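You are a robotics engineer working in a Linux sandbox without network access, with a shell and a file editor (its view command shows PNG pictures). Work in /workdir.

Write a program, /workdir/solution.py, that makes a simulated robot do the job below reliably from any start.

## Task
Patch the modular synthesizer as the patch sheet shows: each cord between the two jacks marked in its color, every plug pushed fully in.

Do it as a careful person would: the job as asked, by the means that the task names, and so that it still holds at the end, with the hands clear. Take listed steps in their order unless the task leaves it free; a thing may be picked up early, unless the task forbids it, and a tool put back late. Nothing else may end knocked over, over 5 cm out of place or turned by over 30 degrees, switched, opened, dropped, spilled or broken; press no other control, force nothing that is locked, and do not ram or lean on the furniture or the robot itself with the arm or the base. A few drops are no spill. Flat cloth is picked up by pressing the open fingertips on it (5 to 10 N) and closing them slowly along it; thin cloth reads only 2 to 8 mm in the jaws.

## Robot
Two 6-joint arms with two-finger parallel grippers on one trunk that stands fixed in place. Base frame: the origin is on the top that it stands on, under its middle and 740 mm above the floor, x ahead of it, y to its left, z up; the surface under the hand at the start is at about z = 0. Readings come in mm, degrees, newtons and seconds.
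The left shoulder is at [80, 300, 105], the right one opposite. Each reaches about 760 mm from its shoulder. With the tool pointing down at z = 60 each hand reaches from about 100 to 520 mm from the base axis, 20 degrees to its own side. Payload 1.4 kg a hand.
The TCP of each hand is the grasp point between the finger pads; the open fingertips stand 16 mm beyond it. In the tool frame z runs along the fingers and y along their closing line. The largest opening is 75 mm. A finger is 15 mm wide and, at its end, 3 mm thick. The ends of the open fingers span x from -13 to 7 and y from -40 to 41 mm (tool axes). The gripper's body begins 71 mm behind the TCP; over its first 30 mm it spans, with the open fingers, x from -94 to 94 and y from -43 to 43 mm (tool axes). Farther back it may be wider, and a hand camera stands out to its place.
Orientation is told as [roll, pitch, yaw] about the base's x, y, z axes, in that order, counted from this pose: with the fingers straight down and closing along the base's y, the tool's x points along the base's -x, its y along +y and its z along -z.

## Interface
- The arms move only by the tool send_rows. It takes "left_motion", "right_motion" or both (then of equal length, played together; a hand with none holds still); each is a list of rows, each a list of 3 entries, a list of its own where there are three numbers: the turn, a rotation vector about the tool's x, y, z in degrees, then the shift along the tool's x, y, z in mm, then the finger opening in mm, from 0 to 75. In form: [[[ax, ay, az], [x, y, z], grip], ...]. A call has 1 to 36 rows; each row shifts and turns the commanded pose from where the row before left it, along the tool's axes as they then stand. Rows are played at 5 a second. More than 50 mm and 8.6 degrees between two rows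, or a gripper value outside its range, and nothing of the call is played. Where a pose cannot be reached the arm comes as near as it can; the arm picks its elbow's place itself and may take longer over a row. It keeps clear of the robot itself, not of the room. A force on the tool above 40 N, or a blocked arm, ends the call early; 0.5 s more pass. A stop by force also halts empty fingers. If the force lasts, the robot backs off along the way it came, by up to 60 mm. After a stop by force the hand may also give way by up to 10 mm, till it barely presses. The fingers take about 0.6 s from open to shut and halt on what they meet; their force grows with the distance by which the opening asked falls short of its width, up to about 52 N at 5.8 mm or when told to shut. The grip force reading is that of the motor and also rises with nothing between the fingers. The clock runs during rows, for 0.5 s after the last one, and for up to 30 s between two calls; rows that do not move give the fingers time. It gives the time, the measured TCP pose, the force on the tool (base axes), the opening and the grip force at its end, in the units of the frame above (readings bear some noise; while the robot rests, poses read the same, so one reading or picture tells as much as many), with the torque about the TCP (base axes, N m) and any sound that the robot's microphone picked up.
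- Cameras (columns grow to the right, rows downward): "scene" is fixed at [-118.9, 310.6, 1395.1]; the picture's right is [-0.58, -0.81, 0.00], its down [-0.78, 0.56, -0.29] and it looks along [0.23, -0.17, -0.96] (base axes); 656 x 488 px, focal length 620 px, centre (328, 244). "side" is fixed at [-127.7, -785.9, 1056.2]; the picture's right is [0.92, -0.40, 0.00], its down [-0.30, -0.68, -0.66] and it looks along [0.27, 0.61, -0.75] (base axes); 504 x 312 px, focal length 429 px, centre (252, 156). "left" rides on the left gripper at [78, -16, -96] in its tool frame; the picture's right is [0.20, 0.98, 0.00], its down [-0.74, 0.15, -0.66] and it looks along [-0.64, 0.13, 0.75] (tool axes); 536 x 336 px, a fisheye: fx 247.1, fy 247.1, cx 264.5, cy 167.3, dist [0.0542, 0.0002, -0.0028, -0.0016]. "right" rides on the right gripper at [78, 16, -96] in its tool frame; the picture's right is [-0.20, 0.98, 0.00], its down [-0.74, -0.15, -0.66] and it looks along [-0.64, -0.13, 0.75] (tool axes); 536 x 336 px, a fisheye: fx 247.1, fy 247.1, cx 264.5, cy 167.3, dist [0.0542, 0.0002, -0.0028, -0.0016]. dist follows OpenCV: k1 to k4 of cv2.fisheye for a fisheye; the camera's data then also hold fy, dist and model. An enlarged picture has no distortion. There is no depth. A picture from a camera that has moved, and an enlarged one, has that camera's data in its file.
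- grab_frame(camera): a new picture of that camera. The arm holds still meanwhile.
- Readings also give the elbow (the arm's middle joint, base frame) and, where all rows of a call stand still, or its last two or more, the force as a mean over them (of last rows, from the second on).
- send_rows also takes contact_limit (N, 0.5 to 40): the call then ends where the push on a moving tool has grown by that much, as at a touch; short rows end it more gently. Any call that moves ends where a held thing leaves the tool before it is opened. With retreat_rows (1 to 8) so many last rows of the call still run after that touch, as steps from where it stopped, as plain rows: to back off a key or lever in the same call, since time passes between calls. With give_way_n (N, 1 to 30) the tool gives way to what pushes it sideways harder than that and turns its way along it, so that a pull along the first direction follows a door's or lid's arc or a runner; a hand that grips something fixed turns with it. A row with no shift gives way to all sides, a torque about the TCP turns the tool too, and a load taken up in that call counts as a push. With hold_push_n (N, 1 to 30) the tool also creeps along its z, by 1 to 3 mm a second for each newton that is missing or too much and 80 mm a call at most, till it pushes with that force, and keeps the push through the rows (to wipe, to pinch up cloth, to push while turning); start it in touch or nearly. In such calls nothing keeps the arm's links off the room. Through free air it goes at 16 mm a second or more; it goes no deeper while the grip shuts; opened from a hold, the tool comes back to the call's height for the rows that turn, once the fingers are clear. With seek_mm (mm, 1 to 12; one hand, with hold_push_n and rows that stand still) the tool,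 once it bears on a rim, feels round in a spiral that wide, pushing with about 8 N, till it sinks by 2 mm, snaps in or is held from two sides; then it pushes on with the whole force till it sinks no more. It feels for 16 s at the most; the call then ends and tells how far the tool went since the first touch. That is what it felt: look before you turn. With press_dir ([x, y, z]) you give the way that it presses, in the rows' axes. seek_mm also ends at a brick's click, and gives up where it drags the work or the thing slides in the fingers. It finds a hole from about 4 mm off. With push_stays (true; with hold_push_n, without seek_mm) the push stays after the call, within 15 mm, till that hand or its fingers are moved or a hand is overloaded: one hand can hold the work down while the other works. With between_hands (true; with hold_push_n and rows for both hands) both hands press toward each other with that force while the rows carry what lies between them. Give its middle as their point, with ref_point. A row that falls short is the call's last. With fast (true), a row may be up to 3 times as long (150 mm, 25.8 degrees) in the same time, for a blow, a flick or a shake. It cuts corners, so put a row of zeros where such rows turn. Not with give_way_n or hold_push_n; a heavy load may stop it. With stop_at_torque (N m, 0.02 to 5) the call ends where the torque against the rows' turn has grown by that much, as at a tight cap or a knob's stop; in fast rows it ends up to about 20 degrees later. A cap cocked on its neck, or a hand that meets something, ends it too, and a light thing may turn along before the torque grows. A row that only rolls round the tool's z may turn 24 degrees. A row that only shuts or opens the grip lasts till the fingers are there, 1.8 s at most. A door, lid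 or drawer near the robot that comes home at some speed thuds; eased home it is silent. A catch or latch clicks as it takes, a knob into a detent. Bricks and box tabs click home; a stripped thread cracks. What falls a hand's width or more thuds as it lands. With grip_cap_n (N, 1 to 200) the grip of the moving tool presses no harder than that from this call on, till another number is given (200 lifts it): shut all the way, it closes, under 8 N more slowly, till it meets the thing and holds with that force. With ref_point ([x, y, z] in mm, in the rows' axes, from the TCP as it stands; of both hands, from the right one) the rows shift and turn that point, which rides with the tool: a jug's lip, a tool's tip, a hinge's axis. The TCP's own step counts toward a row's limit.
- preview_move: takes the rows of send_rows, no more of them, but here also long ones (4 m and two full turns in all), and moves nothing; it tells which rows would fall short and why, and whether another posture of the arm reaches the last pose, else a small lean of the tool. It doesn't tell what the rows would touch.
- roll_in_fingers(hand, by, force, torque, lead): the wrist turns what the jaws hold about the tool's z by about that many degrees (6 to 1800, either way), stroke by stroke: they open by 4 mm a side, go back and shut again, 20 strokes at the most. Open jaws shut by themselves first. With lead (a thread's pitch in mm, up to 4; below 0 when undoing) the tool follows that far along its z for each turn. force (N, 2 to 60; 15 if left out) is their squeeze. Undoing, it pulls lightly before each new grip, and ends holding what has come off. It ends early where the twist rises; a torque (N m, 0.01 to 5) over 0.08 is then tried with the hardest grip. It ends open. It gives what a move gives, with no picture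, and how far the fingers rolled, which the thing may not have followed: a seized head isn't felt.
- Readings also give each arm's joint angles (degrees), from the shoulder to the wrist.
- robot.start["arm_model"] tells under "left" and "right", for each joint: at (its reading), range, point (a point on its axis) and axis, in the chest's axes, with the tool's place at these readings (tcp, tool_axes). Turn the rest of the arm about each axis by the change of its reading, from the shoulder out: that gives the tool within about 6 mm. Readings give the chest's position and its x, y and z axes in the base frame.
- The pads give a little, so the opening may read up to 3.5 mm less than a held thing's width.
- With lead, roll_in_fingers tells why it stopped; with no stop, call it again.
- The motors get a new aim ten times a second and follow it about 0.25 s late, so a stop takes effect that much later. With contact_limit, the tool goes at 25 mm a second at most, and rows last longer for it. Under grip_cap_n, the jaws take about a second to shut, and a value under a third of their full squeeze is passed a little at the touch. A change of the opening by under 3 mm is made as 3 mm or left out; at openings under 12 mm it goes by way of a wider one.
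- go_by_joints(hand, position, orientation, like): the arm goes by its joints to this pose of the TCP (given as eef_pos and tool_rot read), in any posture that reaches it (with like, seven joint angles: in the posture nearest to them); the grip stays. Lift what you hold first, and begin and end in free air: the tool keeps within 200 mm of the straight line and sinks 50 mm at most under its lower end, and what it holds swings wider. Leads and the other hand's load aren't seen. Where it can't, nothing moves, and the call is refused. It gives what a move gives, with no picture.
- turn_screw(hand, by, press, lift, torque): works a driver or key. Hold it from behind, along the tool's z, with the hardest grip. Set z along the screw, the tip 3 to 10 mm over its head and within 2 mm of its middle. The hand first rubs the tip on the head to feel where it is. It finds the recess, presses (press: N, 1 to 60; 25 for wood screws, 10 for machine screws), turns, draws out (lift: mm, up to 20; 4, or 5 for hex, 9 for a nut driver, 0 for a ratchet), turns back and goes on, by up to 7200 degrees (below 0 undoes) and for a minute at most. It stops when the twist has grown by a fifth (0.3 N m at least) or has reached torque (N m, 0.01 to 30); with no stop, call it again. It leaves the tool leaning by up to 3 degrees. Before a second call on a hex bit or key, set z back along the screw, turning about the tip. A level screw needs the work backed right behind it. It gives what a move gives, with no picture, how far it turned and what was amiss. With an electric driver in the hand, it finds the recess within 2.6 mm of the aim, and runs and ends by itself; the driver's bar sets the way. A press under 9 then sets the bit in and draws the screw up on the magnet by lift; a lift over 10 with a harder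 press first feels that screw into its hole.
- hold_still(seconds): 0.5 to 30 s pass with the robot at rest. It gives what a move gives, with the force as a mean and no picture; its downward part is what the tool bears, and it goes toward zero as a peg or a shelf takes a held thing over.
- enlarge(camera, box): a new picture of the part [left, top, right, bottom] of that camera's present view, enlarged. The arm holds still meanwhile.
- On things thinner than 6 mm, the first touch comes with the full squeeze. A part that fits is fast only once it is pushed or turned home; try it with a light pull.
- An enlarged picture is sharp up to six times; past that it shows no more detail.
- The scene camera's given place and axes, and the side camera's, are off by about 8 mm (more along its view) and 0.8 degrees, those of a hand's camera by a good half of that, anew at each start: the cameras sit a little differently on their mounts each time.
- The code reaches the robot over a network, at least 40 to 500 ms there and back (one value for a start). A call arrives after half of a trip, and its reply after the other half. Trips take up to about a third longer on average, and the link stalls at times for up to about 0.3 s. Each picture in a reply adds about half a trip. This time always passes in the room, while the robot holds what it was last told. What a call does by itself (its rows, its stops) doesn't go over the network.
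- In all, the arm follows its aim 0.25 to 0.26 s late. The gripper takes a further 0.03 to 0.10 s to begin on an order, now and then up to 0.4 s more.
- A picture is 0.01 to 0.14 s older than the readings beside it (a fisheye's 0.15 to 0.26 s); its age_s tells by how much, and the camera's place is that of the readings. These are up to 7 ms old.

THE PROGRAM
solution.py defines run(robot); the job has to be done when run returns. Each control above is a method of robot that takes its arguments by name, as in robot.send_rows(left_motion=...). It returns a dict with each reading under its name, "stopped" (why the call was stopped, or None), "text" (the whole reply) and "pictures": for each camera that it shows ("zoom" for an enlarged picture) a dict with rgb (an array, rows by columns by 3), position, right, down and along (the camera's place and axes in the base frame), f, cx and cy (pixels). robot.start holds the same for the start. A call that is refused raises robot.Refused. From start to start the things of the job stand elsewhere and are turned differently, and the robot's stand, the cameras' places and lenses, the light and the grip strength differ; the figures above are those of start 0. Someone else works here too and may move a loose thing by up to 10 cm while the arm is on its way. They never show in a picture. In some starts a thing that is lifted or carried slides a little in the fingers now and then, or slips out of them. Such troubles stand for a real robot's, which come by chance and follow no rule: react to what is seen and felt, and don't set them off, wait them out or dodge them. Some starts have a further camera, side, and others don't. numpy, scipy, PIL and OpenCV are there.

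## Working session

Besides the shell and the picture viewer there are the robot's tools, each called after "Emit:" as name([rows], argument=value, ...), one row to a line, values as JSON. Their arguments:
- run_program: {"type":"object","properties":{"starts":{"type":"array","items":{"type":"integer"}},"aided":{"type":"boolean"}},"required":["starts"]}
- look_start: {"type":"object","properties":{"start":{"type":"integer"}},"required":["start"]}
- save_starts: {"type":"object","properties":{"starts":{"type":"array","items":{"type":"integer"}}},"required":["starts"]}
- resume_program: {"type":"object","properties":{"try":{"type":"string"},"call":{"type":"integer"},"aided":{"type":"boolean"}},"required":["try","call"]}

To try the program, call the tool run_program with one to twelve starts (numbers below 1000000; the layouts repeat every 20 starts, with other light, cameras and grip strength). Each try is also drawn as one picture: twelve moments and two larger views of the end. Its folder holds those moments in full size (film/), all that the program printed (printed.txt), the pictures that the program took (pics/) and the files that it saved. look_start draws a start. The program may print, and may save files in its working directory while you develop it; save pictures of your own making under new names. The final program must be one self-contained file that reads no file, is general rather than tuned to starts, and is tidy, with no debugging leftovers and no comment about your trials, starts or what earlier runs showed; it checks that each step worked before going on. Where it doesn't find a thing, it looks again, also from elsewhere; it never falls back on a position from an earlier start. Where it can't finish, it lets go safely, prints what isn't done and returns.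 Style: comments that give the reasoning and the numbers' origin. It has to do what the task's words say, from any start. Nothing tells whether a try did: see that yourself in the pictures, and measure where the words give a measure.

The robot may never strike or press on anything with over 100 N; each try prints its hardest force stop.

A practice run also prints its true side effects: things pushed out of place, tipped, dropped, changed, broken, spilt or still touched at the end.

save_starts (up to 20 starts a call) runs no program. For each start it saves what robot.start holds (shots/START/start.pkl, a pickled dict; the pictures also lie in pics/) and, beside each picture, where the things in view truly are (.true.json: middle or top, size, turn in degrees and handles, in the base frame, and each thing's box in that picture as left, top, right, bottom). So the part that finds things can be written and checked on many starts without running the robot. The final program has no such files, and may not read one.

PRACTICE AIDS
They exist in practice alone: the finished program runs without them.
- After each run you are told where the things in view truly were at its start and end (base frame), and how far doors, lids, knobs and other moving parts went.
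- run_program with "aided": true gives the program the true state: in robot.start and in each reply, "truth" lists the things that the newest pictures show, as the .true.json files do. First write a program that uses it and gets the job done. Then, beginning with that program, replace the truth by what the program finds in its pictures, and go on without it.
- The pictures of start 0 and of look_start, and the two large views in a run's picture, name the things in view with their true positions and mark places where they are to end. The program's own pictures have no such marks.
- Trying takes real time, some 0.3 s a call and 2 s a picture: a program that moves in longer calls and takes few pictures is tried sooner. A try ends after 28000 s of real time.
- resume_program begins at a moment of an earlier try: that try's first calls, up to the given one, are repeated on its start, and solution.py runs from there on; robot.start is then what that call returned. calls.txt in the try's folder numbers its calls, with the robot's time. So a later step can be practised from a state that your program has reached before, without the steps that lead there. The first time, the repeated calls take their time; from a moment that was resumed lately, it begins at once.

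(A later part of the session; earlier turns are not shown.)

```bash
cd /workdir && sed -n 1,400p m/g_job.py
```

```text
# -------------------------------------------------------------------------------------- the job

# Under the light grip a plug turns between the pads. Under the firm one it doesn't, yet it slips
# out before a snagged cord can tear. The full one is only for pushing it home and out again.
LIGHT_GRIP, FIRM_GRIP, FULL_GRIP = 6, 30, 200
FLATTEST = 50.0  # held flatter than this, a plug can't be stood upright by leaning the tool
RESTING = 12.0  # how far a plug stands out that has only been let down on the jack's spring
GIVE = 1.4  # how much deeper a tip reads than it is, when it bears on the panel
FREE_HEIGHT = 190.0  # empty fingertips pass over the cords' arches
CARRY_HEIGHT = 145.0  # a carried plug passes over most of them, and hardly pulls on its own cord
HANGING_HEIGHT = 520.0  # a cord that is held by one end hangs free
SIDEWAYS = np.array([0, 1.0, 0])  # in the tool, the line along which the fingers close
FINE = (3, 1.5, 0.8, 0.4, 0.25)  # edge widths for fitting a plug in a hand's enlarged picture
# Where a hand looks for a plug that the fixed camera can't see: along the walls, on top, outside.
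LOOKOUTS = [(x, side * y, z) for side in (-1, 1) for x, y, z in (
    (0, 200, -45), (110, 200, -45), (148, 90, -45), (-40, 90, -45), (50, 90, 8), (10, 350, -45),
    (170, 320, -45))]


class Missed(Trouble):
    """The plug is still in the fingers, but not where it was thought to be."""


class Job:
    def __init__(self, robot):
        self.robot = robot
        self.hands = [Hand(robot, side) for side in ('left', 'right')]
        self.scene = View(robot.start['pictures']['scene'])
        self.panel = self.plan = None
        self.patch = {}  # colour: its two jacks
        self.seated = set()  # jacks
        self.held = None  # the plug in the fingers, in the tool's frame
        self.failures = dict.fromkeys(COLOURS, 0)  # since each cord's last progress
        self.last_seen = {}  # colour: where its loose end was left
        # Since anything was last touched: the hands' sightings, and those that proved wrong.
        self.closer, self.mistaken = [], []

    # ---- getting about

    @staticmethod
    def lifted(hand, p, R, height=0):
        """Joints for this pose raised to a height, or nearly: the fingers tip outward if need be."""
        p = p + shortfall(p[2], height) * UP
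        across, best = unit(np.cross(p - hand.chain.points[0], UP)), (np.inf, None)
        for tip in range(0, 91, 6):
            if tip < best[0]:
                q = hand.joints_for(p, turn(tip * across) @ R, -np.inf)
                best = min(best, (tip + 20 * shortfall(hand.room(q), 3), q), key=lambda b: b[0])
        return np.clip(best[1], *(hand.chain.range + [3, -3]).T)

    def travel_height(self, R):
        if self.held is None:
            return FREE_HEIGHT + 16
        return CARRY_HEIGHT + max(-(R @ self.held.at(0))[2], 16)

    def glide(self, hand, p, R, height=0, **options):
        """To a pose that need not be met exactly, along a straight line where that can be done."""
        goal = self.lifted(hand, p, R, height)
        try:
            path = hand.line_path(hand.q, hand.pose(goal))
        except Unreachable:
            path = list(np.linspace(hand.q, goal, 7)[1:])
        hand.follow(path, **options)

    def rise(self, hand):
        p, R = hand.pose()
        if p[2] < self.travel_height(R) - 5:
            self.glide(hand, p, R, self.travel_height(R), free=False)

    def travel(self, hand, p, R, **options):
        """Straight up, across above everything, and straight down to a pose."""
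        for other in self.hands:
            if other is not hand:
                self.park(other)
        self.rise(hand)
        hand.swing(self.lifted(hand, p, R, self.travel_height(R)), rest=1, **options)
        self.glide(hand, p, R)

    def park(self, hand):
        if np.abs(hand.q - PARKED).max() > 5:
            self.rise(hand)
            hand.swing(np.r_[hand.q[0], PARKED[1:5], hand.q[5] / 2], PARKED)
            hand.anchor()

    # ---- looking

    def whole_scene(self):
        return View(self.robot.grab_frame(camera='scene')['pictures']['scene'])

    def scene_at(self, point, radius):
        box = self.scene.box_round(point, radius, False)
        view = View(self.robot.enlarge(camera='scene', box=box)['pictures']['zoom'])
        return view.moved(self.panel.camera_error) if self.panel else view

    def find_panel(self):
        for radius in (130, 160, 200):
            origin, yaw = rough_panel(self.whole_scene())
            views = [self.scene_at(origin + turn(yaw * UP) @ [50, y, 0], radius) for y in (95, -95)]
            try:
                return Panel(views, origin, yaw)
            except Trouble:
                continue
        raise Trouble('the synthesizer was not found')

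    def calibrate(self, hand):
        """Look at the panel from unlike postures until the arm's errors are known."""
        for q in self.plan.viewpoints(hand):
            if hand.sightings:
                hand.swing((hand.q + q) / 2 + [0, 0, -8, 0, 0, 0], q)
            else:
                self.travel(hand, *hand.pose(q), opening=28)
            if hand.take_bearings(self.panel) and len(hand.sightings) == 6:
                break
        if len(hand.sightings) < 3:
            raise Trouble(f'the {hand.side} camera did not find the panel')

    def sheet_views(self):
        """Views of the sheet: the fixed camera's, then a hand's from several places."""
        middle = self.panel.world([370, 0, 60])
        yield self.scene_at(middle, 260)
        hand = min(self.hands, key=lambda h: norm(h.chain.points[0] - middle))
        for x, y, z, lean in ((110, 0, 170, 60), (60, 80, 200, 65), (60, -80, 200, 65),
                              (0, 0, 160, 70)):
            self.travel(hand, self.panel.world([x, y, z]), self.panel.R @ tool_axes(180, -lean))
            yield hand.look_at(middle, 280)

    def hole(self, jack):
        return self.panel.world(JACKS[jack])

    def plug_in(self, jack, colour, depth=COLLAR):
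        return Plug(colour, self.hole(jack) + (MIDDLE - depth) * UP, -UP)

    def open_jacks(self, colour):
        return [jack for jack in self.patch[colour] if jack not in self.seated]

    def jacks_holding(self, colour):
        return [jack for jack, plug in self.plan.standing.items() if plug.colour == colour]

    def sightings(self, view, colour):
        """What may be a colour's loose plugs in a view; a standing plug is a coloured spot too."""
        standing = [view.pixel(self.plan.standing[jack].middle)
                    for jack in self.jacks_holding(colour)]
        if len(standing) < 2 and (colour, 'plugs') not in view.maps:
            view.maps[colour, 'plugs'] = lying_plugs(view, colour, self.panel)
        return [plug for plug in view.maps.get((colour, 'plugs'), []) if all(
            norm(view.pixel(plug.middle) - pixel) > 20 * view.f / norm(plug.middle - view.p)
            for pixel in standing)]

    def gather(self, colour, least=-2):
        """The likeliest sightings of a colour's loose plugs, best first."""
        rated = [(plug.score, plug) for view in self.plan.views
                 for plug in self.sightings(view, colour)]
        rated += [(plug.score + 3 * (plug.score > 0), plug) for plug in self.closer
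                  if plug.colour == colour]
        rated = [(score - 6 * sum(map(plug.is_like, self.mistaken)), plug) for score, plug in rated]
        kept = []
        for score, plug in sorted(rated, key=lambda pair: -pair[0]):
            if score > least and all(norm(plug.middle - other.middle) > 12 for other in kept):
                kept.append(plug)
        return kept

    def list_loose(self):
        self.plan.loose = [plug for colour in self.patch
                           for plug in self.gather(colour)[:2 - len(self.jacks_holding(colour))]]

    def ends_missing(self, colour):
        return 2 - len(self.jacks_holding(colour)) - len(self.plan.lying(colour))

    def panel_has_moved(self):
        """Check the synthesizer's place with the fixed camera."""
        def follow(panel):
            return panel.follow(self.scene_at(panel.world([45, 0, 0]), 200))

        panel, before = self.panel, copy.copy(self.panel)
        marks = follow(panel)
        if not marks or norm(panel.o - before.o) > 2:
            # After a long shift, labels may be taken for their neighbours: try the outline too.
            other = copy.copy(before)
            other.o, yaw = rough_panel(self.whole_scene())
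            other.R = turn(yaw * UP)
            if follow(other) > marks:
                panel.o, panel.R = other.o, other.R
        for jack, plug in self.plan.standing.items():
            self.plan.standing[jack] = plug.seen_from(before.o, before.R).carried_by(panel.o, panel.R)
        moved = norm(panel.world(JACKS) - before.world(JACKS)).max() > 2
        for hand in self.hands:
            if moved:  # bearings may have been taken from it since it moved
                del hand.sightings[hand.trusted:]
            hand.trusted = len(hand.sightings)
        return moved

    def survey(self):
        """Find the loose plugs with the fixed camera, and see that the others still stand."""
        for hand in self.hands:
            self.park(hand)
        self.panel_has_moved()
        self.plan.views = [self.scene_at(self.panel.world([80, y, -45]), 240)
                           for y in (390, 130, -130, -390)]
        for jack, plug in list(self.plan.standing.items()):
            if self.share_seen(plug) < 0.3 and self.inspect(jack) is None:
                self.forget(jack)
        self.list_loose()

    def share_seen(self, plug):
        view = min(self.plan.views, key=lambda v: norm(v.pixel(plug.middle) - v.size / 2))
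        return colour_share(view, plug)

    def forget(self, jack):
        self.seated.discard(jack)
        return self.plan.standing.pop(jack)

    def look_out(self, point, slant=0, lean=0):
        """Take a hand to where it sees the point; returns the hand, or None if neither can."""
        ways = [(choice.cost + 0.01 * norm(point - hand.chain.points[0]), hand, choice)
                for hand in self.hands
                for choice in [self.plan.lookout(hand, point, slant, lean)] if choice]
        _, hand, choice = min(ways, key=lambda way: way[0], default=[None] * 3)
        if hand:
            self.travel(hand, *choice.poses[0], opening=40)
        return hand

    def inspect(self, jack):
        """How far a plug stands out, from up to three sides; None if it isn't seen at all."""
        readings = []
        for slant in (30, -30, 0):
            hand = self.look_out(self.hole(jack) + 20 * UP, slant, -30)
            if hand:
                hand.take_bearings(self.panel)
                readings += [r for r in [self.standing_proud(hand, jack)] if r is not None]
            if readings and abs(readings[-1]) < 4:
                break
        return min(readings, key=abs, default=None)

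    def search(self, colour):
        """Find a colour's missing plugs with the hands' cameras, which see behind the case too."""
        for jack in set(range(len(JACKS))) - set(self.plan.standing):
            plug = self.plug_in(jack, colour, COLLAR - RESTING)
            if self.ends_missing(colour) and self.share_seen(plug) > 0.8:
                self.plan.standing[jack] = plug  # it may have been left there by mishap
                if self.inspect(jack) is None:
                    self.forget(jack)
                self.list_loose()
        near = self.last_seen.get(colour, self.panel.o)
        faint = self.gather(colour, -12)[len(self.plan.lying(colour)):][:2]
        for point in [plug.middle for plug in faint] + sorted(
                self.panel.world(LOOKOUTS), key=lambda point: norm(point - near)):
            hand = self.ends_missing(colour) and self.look_out(point)
            if hand:
                self.closer += self.sightings(hand.look_at(point, 100), colour)
                self.list_loose()

    def look_at_held(self, hand):
        p, R = hand.pose()
        view = hand.look_at(p + R @ self.held.at(34), 44)
        return view.placed((view.p - p) @ R, R.T @ view.R)

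    def measure_held(self, hand, likely, unlikely):
        """Measure the plug in the fingers, whose flat pads leave it free only in their plane.

        It is looked for near the given angles; at an unlikely one it has to fit clearly better.
        Returns whether it is there: a true fit scores about 0.3, a false one under 0.15.
        """
        views, held = [self.look_at_held(hand)], self.held
        fits = [(fit.score - 0.04 * (angle in unlikely), fit) for angle in (*likely, *unlikely)
                for fit in [fit_plug(
                    views, Plug(held.colour, held.middle * [1, 0, 1], heading(0, angle)), SIDEWAYS,
                    [5, 1, 2, 0.7, 4], FINE[1:], flanks=0)]]
        self.held = max(fits, key=lambda pair: pair[0])[1]
        return 11 < hand.width < 15 and self.held.score > 0.16

    def standing_proud(self, hand, jack):
        """How far the plug in a jack is seen to stand out from home; None if it isn't seen."""
        home = self.plug_in(jack, self.plan.standing[jack].colour)
        proud = drawn_back(hand.look_at(home.middle + 5 * UP, 42), home)
        if proud is not None:
            self.plan.standing[jack] = self.plug_in(jack, home.colour, COLLAR - proud)
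        return proud

    # ---- handling a plug

    def confirm(self, views, plug):
        """A sighted plug as two close views have it, which tell if it leans on something."""
        fit = fit_plug(views, plug, np.cross(UP, plug.way), [6, 6, 8, 10, 15], (4, 2.5, 1.5, 0.8))
        fit.score = max(likeness(view, fit) for view in views)
        if fit.score < 3:
            others = [other for view in views for other in self.sightings(view, plug.colour)]
            if fit.score < -3 or any(other.score > fit.score and other.way @ fit.way < 0.7 and
                                     norm(other.middle - fit.middle) < 25 for other in others):
                self.mistaken.append(plug)
                self.closer += others
                raise Trouble(f'the {plug.colour} plug is not as it was seen')
        self.closer.append(fit)
        return fit

    def pick(self, hand, plug, backward=False):
        """Take a loose plug by its barrel with the light grip, and lift it a little."""
        choice, side = self.plan.grasp(hand, plug, backward), unit(np.cross(UP, plug.way))
        p, R = choice.poses[0]
        p = p + 2 * choice.aside + max(50, PANEL_TOP + 35 - p[2]) * UP
        self.travel(hand, p + 25 * side, R, opening=choice.opening)
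        views = [hand.look_at(plug.at(40), 62)]
        self.glide(hand, p - 25 * side, R)
        plug, height = self.confirm(views + [hand.look_at(plug.at(40), 62)], plug), p[2] - 15
        choice = self.plan.grasp(hand, plug, backward)
        if choice is None:
            raise Trouble(f'the {plug.colour} plug cannot be taken like this')
        (p, R), away = choice.poses[0], unit(choice.aside)
        self.glide(hand, p + 6 * away, R, height, opening=choice.opening, rest=0)
        self.glide(hand, p + 6 * away + 22 * UP, R)
        view = hand.look_at(plug.at(38), 48)
        seen = fit_plug([view], plug, side, [3, 3, 1.5, 3, 3], FINE[:4])
        if likeness(view, seen) > -3:  # else a finger or a cord is in front of it
            p, plug = p + (seen.middle - plug.middle) * [1, 1, 0.5], seen
        self.closer, self.mistaken = [], []
        hand.settle(p + 2 * away + 12 * UP, R, 1.2)
        if norm(choice.aside) > 4:  # let the wall guide the finger down behind the plug
            p = p - 4 * away - 2 * UP
            hand.line((p + 14 * UP, R), step=4, free=False)
        for again in (True, False):
            hand.line((p - 2.5 * UP, R), step=7, free=False)  # the fingertips just touch down
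            hand.command(opening=0, rest=8, grip_cap_n=LIGHT_GRIP)
            if hand.width < 11:
                break
            way = unit(plug.way @ R * [1, 0, 1])
            self.held = Plug(plug.colour, PINCH - (MIDDLE - HOLD) * way, way)
            p = p + 12 * away
            self.glide(hand, p + 25 * UP, R, free=False)
            angle = angle_in_fingers(self.held)
            taken = self.measure_held(hand, [angle], [angle - 15, angle + 15])
            off = (self.held.at(HOLD) - PINCH) @ self.held.way
            if taken and (abs(off) < 6 or not again):
                return
            # Held by one end of its barrel, it would turn out of the fingers when it is swung.
            # And whatever else may be in them is put back, not carried off.
            hand.line((p, R), step=7, free=False)
            hand.command(opening=24, rest=3)
            self.held, p, away = None, p + off * unit(plug.way * [1, 1, 0]), 0 * away
            if not taken:
                break
        raise Trouble(f'the {plug.colour} plug was not taken as it should be')

    @staticmethod
    def push_along(hand, arc, toward):
        """Take the pinch along an arc about the plug's tip, which bears on the wall.

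        Turning the plug takes 1 to 4 N, and each newton bends the soft wrist by 5.5 mm. So the
        push is found step by step. The hand rises only as far as it has truly come forward, or
        it would draw the plug out of the pads.
        """
        pinches = np.array([p + R @ PINCH for p, R in arc])
        stations, spin, force = pinches @ toward, turn_vector(arc[-1][1] @ arc[0][1].T), 1.5
        for _ in range(16):
            p, R = hand.pose()
            now = (p + R @ PINCH) @ toward
            if now > stations[-1] - 2.5:
                return
            goal = min(max(now, stations[0]) + 7, stations[-1])
            pinch = pinches[0] + (goal - stations[0]) * toward
            pinch[2] = np.interp(goal - 3, stations, pinches[:, 2])
            R = turn(spin * np.interp(goal, stations[[0, -1]], [0, 1])) @ arc[0][1]
            hand.line((pinch - R @ PINCH, R), step=4, free=False, push=(PINCH, force * toward))
            lag = (pinch - R @ PINCH - hand.pose()[0]) @ toward
            force += np.clip(0.18 * lag, -0.7, min(0.7, 5.5 - force))

    def swing_upright(self, hand, other_end):
        """Turn the plug between the pads against the back wall, grip it firmly and measure it."""
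        def planned():
            choice = self.plan.swing(hand, self.held, other_end)
            if choice is None:
                raise Trouble('the back wall is out of reach')
            *arc, clear = choice.poses
            return arc, clear, unit(clear[1][:, 0] * [1, 1, 0])

        arc, clear, toward = planned()
        angle = angle_in_fingers(self.held)
        if angle < FLATTEST:
            self.travel(hand, arc[0][0] - 14 * toward + 32 * UP, arc[0][1])
            # On the way its cord may have turned it. Pointing upward, it would swing the wrong way.
            if not self.measure_held(hand, [angle], [angle - 36, angle - 18, angle + 18]) or \
                    angle_in_fingers(self.held) < -22:
                raise Trouble(f'the {self.held.colour} plug has turned in the fingers')
            arc, clear, toward = planned()
            p, R = arc[0]
            hand.line((p - 14 * toward + 32 * UP, R), (p - 14 * toward, R), step=8,
                      grip_cap_n=LIGHT_GRIP)
            hand.settle(p - 3 * toward, R, 1.5)
            self.push_along(hand, arc, toward)
            hand.line(clear, free=False)
            self.held.middle = self.held.middle + [-4, 0, 2]  # it creeps so while it turns
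        else:
            self.travel(hand, *clear)
        hand.command(rest=4, grip_cap_n=FIRM_GRIP)
        self.glide(hand, clear[0] + 20 * UP, clear[1])  # here the plain mat is behind the plug
        if not self.measure_held(hand, [58, 67, 76], [0, 15, 30, 44]):
            raise Trouble(f'the {self.held.colour} plug has turned in the fingers')

    def upright_at(self, hole, R):
        """The pose near R that holds the plug vertical with its tip at a point."""
        R = turn(np.degrees(np.cross(R @ self.held.way, -UP))) @ R
        return hole - R @ self.held.at(0), R
```

```bash
cd /workdir && sed -n '401,$p' m/g_job.py
```

```text
    @staticmethod
    def touch_down(hand, p, R):
        """Lower the tool through a pose; returns how far below it got.

        10 mm of command are 5 to 8 N. More would turn a plug in the fingers if its tip sticks.
        """
        hand.settle(p + 4 * UP, R)
        hand.line((p - 10 * UP, R), step=4, free=False)
        return p[2] - hand.pose()[0][2]

    def enter(self, hand, jack):
        """Set the upright plug into a jack as far as it goes without force; open the fingers."""
        p, R = self.plan.insertion(hand, self.held, jack).poses[0]
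        ahead, aside = unit(R[:, 0] * [1, 1, 0]), R[:, 1]
        self.travel(hand, p + 16 * UP, R)
        hand.command(rest=2, grip_cap_n=FULL_GRIP)
        if not hand.take_bearings(self.panel) and self.panel_has_moved():
            raise Missed('the synthesizer has moved')
        view = self.look_at_held(hand)
        slid = drawn_back(view, self.held)
        if slid is None or abs(slid) > 5:
            raise Missed('the plug has slid in the fingers')
        self.held.middle = self.held.at(MIDDLE + slid)
        # The camera judges poorly how far the tip is from it; a touch beside the jack tells.
        p, R = self.upright_at(self.hole(jack), R)
        higher = self.touch_down(hand, p + 13 * aside, R) - GIVE
        hand.line((p + 13 * aside + (5 - higher) * UP, R), free=False)
        if abs(higher) > 6:
            raise Missed('the tip is not where it was seen')
        self.held = self.held.moved_along_sight(view.p, -higher)
        p, R = self.upright_at(self.hole(jack), R)
        if self.plan.standing:
            # Sweep cords away from the jack with the shaft, or the collar would clamp them.
            circle = heading(azimuth_of(aside) + np.arange(0, 361, 45))
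            hand.line(*[(p + 2.5 * UP + 17 * way, R) for way in circle], (p + 5 * UP, R), step=15,
                      free=False, rest=0)
        # The tip finds the hole from 2 mm off. A plug that has turned on the way has it ahead.
        for forth, across in ((0, 0), (-3, 0), (3, 0), (0, 3), (0, -3), (-6, 0)):
            place = p + forth * ahead + across * aside
            if self.touch_down(hand, place, R) > GIVE + 3:
                break
            hand.line((place + 6 * UP, R), step=8, free=False)
        else:
            raise Missed(f'the plug did not find {jack_name(jack)}')
        depth = self.work_in(hand, self.held.at(0))
        if abs(COLLAR - RESTING - depth) > 2.5:  # it isn't on the jack's spring
            slid = drawn_back(self.look_at_held(hand), self.held)
            if slid is None or abs(slid) > 3 or not 13 < depth < 22:
                raise Missed(f'the plug did not go into {jack_name(jack)}')
        depth = min(depth, COLLAR - RESTING)
        self.plan.standing[jack], self.held = self.plug_in(jack, self.held.colour, depth), None
        hand.command(opening=26, rest=4)

    def work_in(self, hand, tip):
        """Push a plug down on its jack's spring; returns how deep it is.

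        Four degrees aslant it jams, so it is rocked for as long as that helps: first against the
        way that it tends to turn in the fingers, and back only if the tip is too deep to skid.
        """
        depth, tilt = -np.inf, 4
        for rocks_left in range(4, -1, -1):
            self.push(hand, tip, [4, 8, 11, 14])
            p, R = hand.pose()
            pivot = p + R @ tip
            gain, depth = PANEL_TOP - pivot[2] - depth, PANEL_TOP - pivot[2]
            if depth > 16 or not rocks_left or gain < 0.8 and (tilt < 0 or depth < 9):
                return depth
            tilt = -8 if gain < 0.8 else 4 * np.sign(tilt)
            R = R @ turn(-tilt * SIDEWAYS)
            hand.line((pivot - R @ tip, R), step=0.8, free=False, push=(tip, -11 * UP))

    @staticmethod
    def push(hand, tip, *stages):
        """Push a plug straight down by stages of forces, and ease off; True if it snapped in.

        A command that merely lies below the plug would bend the soft wrist and jam the shaft,
        so each joint is given the very torque of a vertical push.
        """
        hand.has_heard('snap')
        for forces in stages:
            try:
                hand.command([hand.pushing(hand.q, tip, -force * UP) for force in forces])
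            except Trouble:  # the plug's jump into the jack can trip the arm's force stop
                return hand.has_heard('snap')
            snapped = hand.has_heard('snap')
            if snapped:
                hand.command([hand.pushing(hand.q, tip, -20 * UP)])
                break
        hand.command(np.linspace(hand.aim_q, hand.q, 4)[1:])
        return snapped

    def reach_standing(self, jack, hand=None):
        """Bring a hand's open fingers to both sides of a standing plug; returns the hand.

        After a failure it comes from another side, as a cord may hang where a finger went.
        """
        liked = (0, 60, -60, 30, -30)[self.failures[self.plan.standing[jack].colour] % 5]
        choice, hand = min(((self.plan.insertion(h, HELD_UPRIGHT, jack, 28, liked), h)
                            for h in ([hand] if hand else self.hands)), key=lambda c: cost_of(c[0]))
        if choice is None:
            raise Trouble(f'{jack_name(jack)} is out of reach')
        R = choice.poses[0][1]
        p, ahead = self.plan.standing[jack].middle - R @ DEEP_PINCH, unit(R[:, 0] * [1, 1, 0])
        # Coming down in front of the plug, the fingers brush its cord back and don't pinch it.
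        self.travel(hand, p + 14 * ahead + 40 * UP, R, opening=28)
        if not hand.take_bearings(self.panel) and self.panel_has_moved():
            raise Trouble('the synthesizer has moved')
        self.standing_proud(hand, jack)
        hand.line((self.plan.standing[jack].middle - R @ DEEP_PINCH + 14 * ahead + 8 * UP, R),
                  step=12)
        return hand

    def grip_standing(self, hand, jack, force):
        """Close the open fingers deep on a plug that stands between them; returns how it is held.

        They close lightly first, since a cord that is caught beside the plug must not be crushed.
        """
        plug, R = self.plan.standing[jack], hand.pose()[1]
        R = turn(np.degrees(np.cross(R[:, 1], -UP * R[2, 1]))) @ R
        p, ahead = plug.middle - R @ DEEP_PINCH, unit(R[:, 0] * [1, 1, 0])
        for again in (True, True, False):
            hand.settle(p, R, 1.0)
            hand.command(opening=0, rest=7, grip_cap_n=LIGHT_GRIP)
            if 11 < hand.width < 14.5:
                hand.command(rest=3, grip_cap_n=force)
                return plug.seen_from(*hand.pose())
            if hand.width < 3:
                self.forget(jack)
                break
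            if again:  # out to the front and in again, with the fingers close to the barrel
                hand.command(opening=26, rest=3)
                hand.line((p + 20 * ahead + 8 * UP, R), step=10, free=False)
                hand.command(opening=19, rest=3)
        raise Trouble(f'the {plug.colour} plug in {jack_name(jack)} was not gripped')

    def push_home(self, hand, jack):
        """Grip the plug anew, so that nothing strains it sideways, push it home and check it."""
        colour = self.plan.standing[jack].colour
        tip = self.grip_standing(hand, jack, FULL_GRIP).at(0)
        if self.plan.standing[jack].at(0)[2] > PANEL_TOP - 15:
            self.work_in(hand, tip)
        snapped = self.push(hand, tip, [6, 12, 17, 21, 24, 26], [28], [30], [32], [33.5])
        self.let_go(hand, 35)
        hand.take_bearings(self.panel)
        proud = self.standing_proud(hand, jack)
        # A cord in front of the plug can mislead the camera by some millimetres, but hardly by 8.
        # A plug that is home already can't snap again; that is believed only at a second push.
        if not (snapped if proud is None else proud < 8 and snapped
                or proud < 1 and self.failures[colour]):
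            raise Trouble(f'the plug is not home in {jack_name(jack)}')
        self.plan.standing[jack] = self.plug_in(jack, colour)
        self.seated.add(jack)

    def pull_out(self, hand, jack):
        """Take out the plug that stands between the fingers, held as if it had been swung."""
        self.held = self.grip_standing(hand, jack, FULL_GRIP)
        p, R = hand.pose()
        depth = PANEL_TOP - self.forget(jack).at(0)[2]
        for force in (0, 8, 16, 24):
            hand.line((p + (depth + 10) * UP, R), step=7, free=False,
                      push=(self.held.at(0), force * UP))
            if hand.pose()[0][2] > p[2] + depth:
                hand.command(rest=1, grip_cap_n=FIRM_GRIP)
                hand.has_heard('pop')
                return
        self.plan.standing[jack], self.held = self.plug_in(jack, self.held.colour, depth), None
        raise Trouble(f'the plug did not come out of {jack_name(jack)}')

    def let_go(self, hand, up):
        hand.command(opening=26, rest=4, grip_cap_n=FIRM_GRIP)
        self.held = None
        p, R = hand.pose()
        self.glide(hand, p + up * UP, R, free=False)

    def lay_down(self, hand, spot):
        choice = self.plan.laying(hand, self.held, spot)
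        if choice is None:
            raise Trouble('no place to lay the plug')
        p, R = choice.poses[0]
        self.travel(hand, p + 20 * UP, R)
        hand.settle(p + 10 * UP, R, 2)
        hand.line((p, R), step=5, free=False)
        self.let_go(hand, 30)

    def draw_out(self, colour):
        """Lift a cord high by one end and lay it down again, so that its other end comes free."""
        jack = self.jacks_holding(colour)[0]
        hand = self.reach_standing(jack)
        self.pull_out(hand, jack)
        self.rise(hand)
        hand.command(rest=2, grip_cap_n=2 * LIGHT_GRIP)
        outward = self.panel.R[:, 1] * np.sign(hand.chain.points[0, 1])
        spot = self.free_spot(hand, self.panel.world([190, 0, 0]) + 300 * outward)
        # Set down in front of the spot, the hanging plug falls over with its tip to the robot.
        self.last_seen[colour] = spot.at(-80) + 60 * outward
        p, R = hand.pose()
        for point in (p, self.last_seen[colour]):
            self.glide(hand, point, R, HANGING_HEIGHT, free=False)
        self.glide(hand, point, R, HANGING_HEIGHT - 150, free=False)
        self.lay_down(hand, spot)

    def free_spot(self, hand, near):
        for _, spot in self.plan.spots(self.held, near):
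            if self.plan.laying(hand, self.held, spot):
                return spot
        raise Trouble('there is no place to lay the plug')

    # ---- deciding

    def must_pass(self, jack, other):
        """Whether the cord's other end would yet have to pass an end that is in this own jack.

        Each such pass twists the cord, and two of them kink it.
        """
        second, = set(self.patch[other.colour]) - {jack}
        sides = np.array([self.panel.local(other.middle)[1], JACKS[second, 1]]) - JACKS[jack, 1]
        return sides.prod() < -100

    def destination(self, hand, other, held=HELD_UPRIGHT):
        """(cost, jack) for a cord's end, given its other: its own if hand and cord reach it.

        Else it rests loosely in a spare jack. There it drags nothing, and either hand can take it.
        """
        own = [jack for jack in self.patch[other.colour] if jack not in self.plan.standing]
        anchored = any(map(other.is_like, self.plan.standing.values()))
        ways = []
        for jack in set(range(len(JACKS))) - set(self.plan.standing):
            span = cord_needed(other, self.hole(jack))
            if anchored:
                cost = 3 * shortfall(SLACK, span)
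            else:  # it is dragged to within about 215 mm, and should stay out on the open mat
                end = self.hole(jack) + (other.at(PLUG_END) - self.hole(jack)) * min(215 / span, 1)
                cost = 1.5 * shortfall(self.panel.beside(end), 75) + shortfall(170, span) ** 2 / 900
            if jack in own:
                cost += 30 * self.must_pass(jack, other) * anchored
            else:
                # A cord from the jack in front would be caught in the fingers and carried off.
                far = norm(JACKS[own] - JACKS[jack]).max()
                cost += (45 + 60 * (jack - 8 in self.plan.standing) + 0.1 * far
                         + 0.3 * shortfall(280, far))
            ways.append((cost, jack))
        best = np.inf, None
        for cost, jack in sorted(ways):
            if cost < best[0]:
                cost += cost_of(self.plan.insertion(hand, held, jack))
                best = min(best, (cost, jack), key=lambda way: way[0])
        return best

    def carry_to(self, hand, jack, other, measured):
        """Take the held plug to a jack; it is swung upright first unless it is known to be."""
        colour = self.held.colour
        for _ in range(4):
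            if not measured:
                self.swing_upright(hand, other.at(PLUG_END))
            measured = False
            if angle_in_fingers(self.held) < FLATTEST:
                continue
            if self.plan.insertion(hand, self.held, jack) is None:  # not the way that it is held
                _, jack = self.destination(hand, other, self.held)
            if jack is None:
                raise Trouble('no jack is within reach')
            try:
                self.enter(hand, jack)
                break
            except Missed:
                hand.command(rest=1, grip_cap_n=FIRM_GRIP)
        else:
            raise Trouble(f'the {colour} plug would not go into {jack_name(jack)}')
        if jack in self.patch[colour]:
            self.push_home(hand, jack)
        else:
            self.let_go(hand, 35)

    def bring(self, plug, other):
        """Lay a plug that is turned the wrong way, or too far off, where it can be taken on."""
        grasps = [(choice.cost + 20 * backward, hand, backward) for hand in self.hands
                  for backward in (False, True)
                  for choice in [self.plan.grasp(hand, plug, backward)] if choice]
        best = np.inf, None, None, None
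        for cost, spot in self.plan.spots(plug, other.at(PLUG_END))[:200]:
            if not grasps or cost + min(g[0] for g in grasps) >= best[0]:
                break
            ways = []
            for effort, hand, backward in grasps:
                held = Plug(plug.colour, PINCH, heading(180 * backward, 0 if backward else 8))
                ways.append((effort + cost_of(self.plan.laying(hand, held, spot)), hand, backward))
            effort, hand, backward = min(ways, key=lambda way: way[0])
            if cost + effort < best[0]:
                cost += effort + min(cost_of(self.plan.grasp(h, spot)) for h in self.hands)
                best = min(best, (cost, spot, hand, backward), key=lambda way: way[0])
        _, spot, hand, backward = best
        if spot is not None:
            self.pick(hand, plug, backward)
            self.last_seen[plug.colour] = spot.middle
            self.lay_down(hand, spot)
        return spot is not None

    def finish(self, colour):
        """Both ends are in their jacks: push one home, setting it in anew if that has failed."""
        jack = self.open_jacks(colour)[0]
        hand = self.reach_standing(jack)
        if self.failures[colour] % 3 == 2:
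            self.pull_out(hand, jack)
            self.carry_to(hand, jack, self.plan.standing[self.jacks_holding(colour)[0]], True)
        else:
            self.push_home(hand, jack)

    def move_loose(self, colour):
        """Take an end off the mat: the one nearer to the case, or after a failure the other."""
        loose = sorted(self.plan.lying(colour), key=lambda plug: self.panel.distance(plug.middle))
        ends = loose + [self.plan.standing[jack] for jack in self.jacks_holding(colour)]
        if len(loose) == 2 and self.failures[colour] % 2:
            loose, ends = loose[1:], ends[::-1]
        ways = []
        for (k, plug), hand in itertools.product(enumerate(loose), self.hands):
            other = ends[-1 - k]  # the plug itself, if the other end is hidden
            cost = cost_of(self.plan.grasp(hand, plug)) + 60 * k
            if cost < np.inf:
                cost += cost_of(self.plan.swing(hand, HELD_LEVEL, other.at(PLUG_END)))
                more, jack = self.destination(hand, other)
                ways.append((cost + more, hand, plug, jack, other))
        cost, hand, plug, jack, other = min(ways, key=lambda way: way[0], default=[np.inf] * 5)
        if cost < np.inf:
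            self.last_seen[colour] = (plug if self.jacks_holding(colour) else other).middle
            self.pick(hand, plug)
            self.carry_to(hand, jack, other, False)
        elif not any(self.bring(plug, ends[-1 - k]) for k, plug in enumerate(loose)):
            self.mistaken += loose
            raise Trouble(f"a {colour} plug {'cannot be reached' if loose else 'was not found'}")

    def move_resting(self, colour):
        """Both ends stand in jacks: take one that isn't in its own nearer to it."""
        jacks, ways = self.jacks_holding(colour), []
        for source, hand in itertools.product(set(jacks) - set(self.patch[colour]), self.hands):
            other = self.plan.standing[sum(jacks) - source]
            cost, jack = self.destination(hand, other)
            cost += cost_of(self.plan.insertion(hand, HELD_UPRIGHT, source, 28))
            # The end that lags behind goes first, as it lets the other one reach farther.
            cost -= 0.1 * norm(JACKS[self.open_jacks(colour)] - JACKS[source]).min()
            ways.append((cost, hand, source, jack, other))
        cost, hand, source, jack, other = min(ways, key=lambda way: way[0])
        if cost == np.inf:
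            raise Trouble(f'a jack of the {colour} cord cannot be reached')
        self.pull_out(self.reach_standing(source, hand), source)
        self.carry_to(hand, jack, other, True)

    def advance(self, colour):
        """Do the next thing that this cord needs."""
        if self.ends_missing(colour) and self.failures[colour] % 4 != 3:
            self.search(colour)
        jacks = self.jacks_holding(colour)
        if set(jacks) == set(self.patch[colour]):
            self.finish(colour)
        elif len(jacks) == 2:
            self.move_resting(colour)
        elif jacks and self.failures[colour] % 4 == 3:
            self.draw_out(colour)
        else:
            self.move_loose(colour)

    def recover(self):
        """After trouble: lay down what is still held, and get the fingers open and clear."""
        for hand in self.hands:
            try:
                if self.held is not None and hand.opening == 0 and hand.width > 5:
                    ends = [self.hole(jack) for jack in self.jacks_holding(self.held.colour)]
                    ends.append(self.last_seen.get(self.held.colour, hand.p))
                    hand.command(rest=1, grip_cap_n=LIGHT_GRIP)  # its cord may be snagged
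                    self.lay_down(hand, self.free_spot(hand, ends[0]))
            finally:
                if hand.opening == 0:
                    self.let_go(hand, 25)
        self.held = None

    def hindrance(self, colour):
        """How much this cord, once it is in, will be in the way of the cords still to come.

        From a front jack it arches over the back jack behind it, and toward its other end.
        """
        to_come = [c for c in self.patch if c != colour and self.open_jacks(c)]
        wanted, total = sum(map(self.open_jacks, to_come), []), 0
        for jack, second in itertools.permutations(self.patch[colour]):
            total += 2 * (jack + 8 in wanted)
            total += jack < 8 and jack + 8 + np.sign(second % 8 - jack) in wanted
        return total

    def next_colour(self):
        """A cord that is half done; else the least hindering and nearest; None if none is left.

        A cord that keeps failing waits until the others are done.
        """
        def rank(colour):
            nearness = [self.panel.distance(plug.middle) for plug in self.plan.lying(colour)]
            return (self.failures[colour] // 6, -len(self.jacks_holding(colour)),
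                    self.hindrance(colour), min(nearness, default=999))
        left = [c for c in self.patch if self.open_jacks(c) and self.failures[c] < 12]
        return min(left, key=rank, default=None)

    def all_home(self):
        """Look at every plug once more: work on later cords may have pulled one up."""
        popped = [hand.has_heard('pop') for hand in self.hands]
        for jack in sorted(self.seated, key=lambda jack: jack % 8):
            proud = self.inspect(jack)
            if any(popped) if proud is None else proud > 5:
                self.seated.discard(jack)
        return self.next_colour() is None

    def prepare(self):
        for hand in self.hands:
            hand.swing(hand.q + [0, 0, -12, -8, 0, 0], PARKED)
        self.panel = self.find_panel()
        self.plan = Planner(self.panel, self.hands, self.panel.world(SHEET_DOTS + [350, 0, -61]))
        for hand in self.hands:
            self.calibrate(hand)
        for hand in self.hands:
            self.park(hand)
        reading = next(filter(None, (read_sheet(v, self.panel) for v in self.sheet_views())), None)
        if reading is None:
            raise Trouble('the patch sheet could not be read')
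        self.patch, self.plan.sheet = reading

    def work(self):
        self.prepare()
        for _ in range(70):  # a cord takes about four steps if nothing goes wrong
            colour = None
            try:
                self.recover()
                self.survey()
                colour = self.next_colour()
                if colour is not None:
                    self.advance(colour)
                    self.failures[colour] = 0
                elif self.all_home():
                    return
            except (Trouble, self.robot.Refused) as trouble:
                print(f'Trying again: {trouble}.')
                if colour is not None:
                    self.failures[colour] += 1

    def leave(self):
        """Take the hands clear, and tell what isn't done."""
        for step in [self.recover] + [functools.partial(self.park, hand) for hand in self.hands]:
            try:
                step()
            except (Trouble, self.robot.Refused) as trouble:
                print(f'While clearing the hands: {trouble}.')
        left = [f'{colour} in {jack_name(jack)}' for colour in self.patch
                for jack in self.open_jacks(colour)]
        print('Not done: ' + (', '.join(left) or 'any cord') + '.' if left or not self.patch
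              else 'All cords are patched and all plugs are home.')


def run(robot):
    job = Job(robot)
    try:
        job.work()
    except (Trouble, robot.Refused) as trouble:
        print(f'Giving up: {trouble}.')
    job.leave()
```

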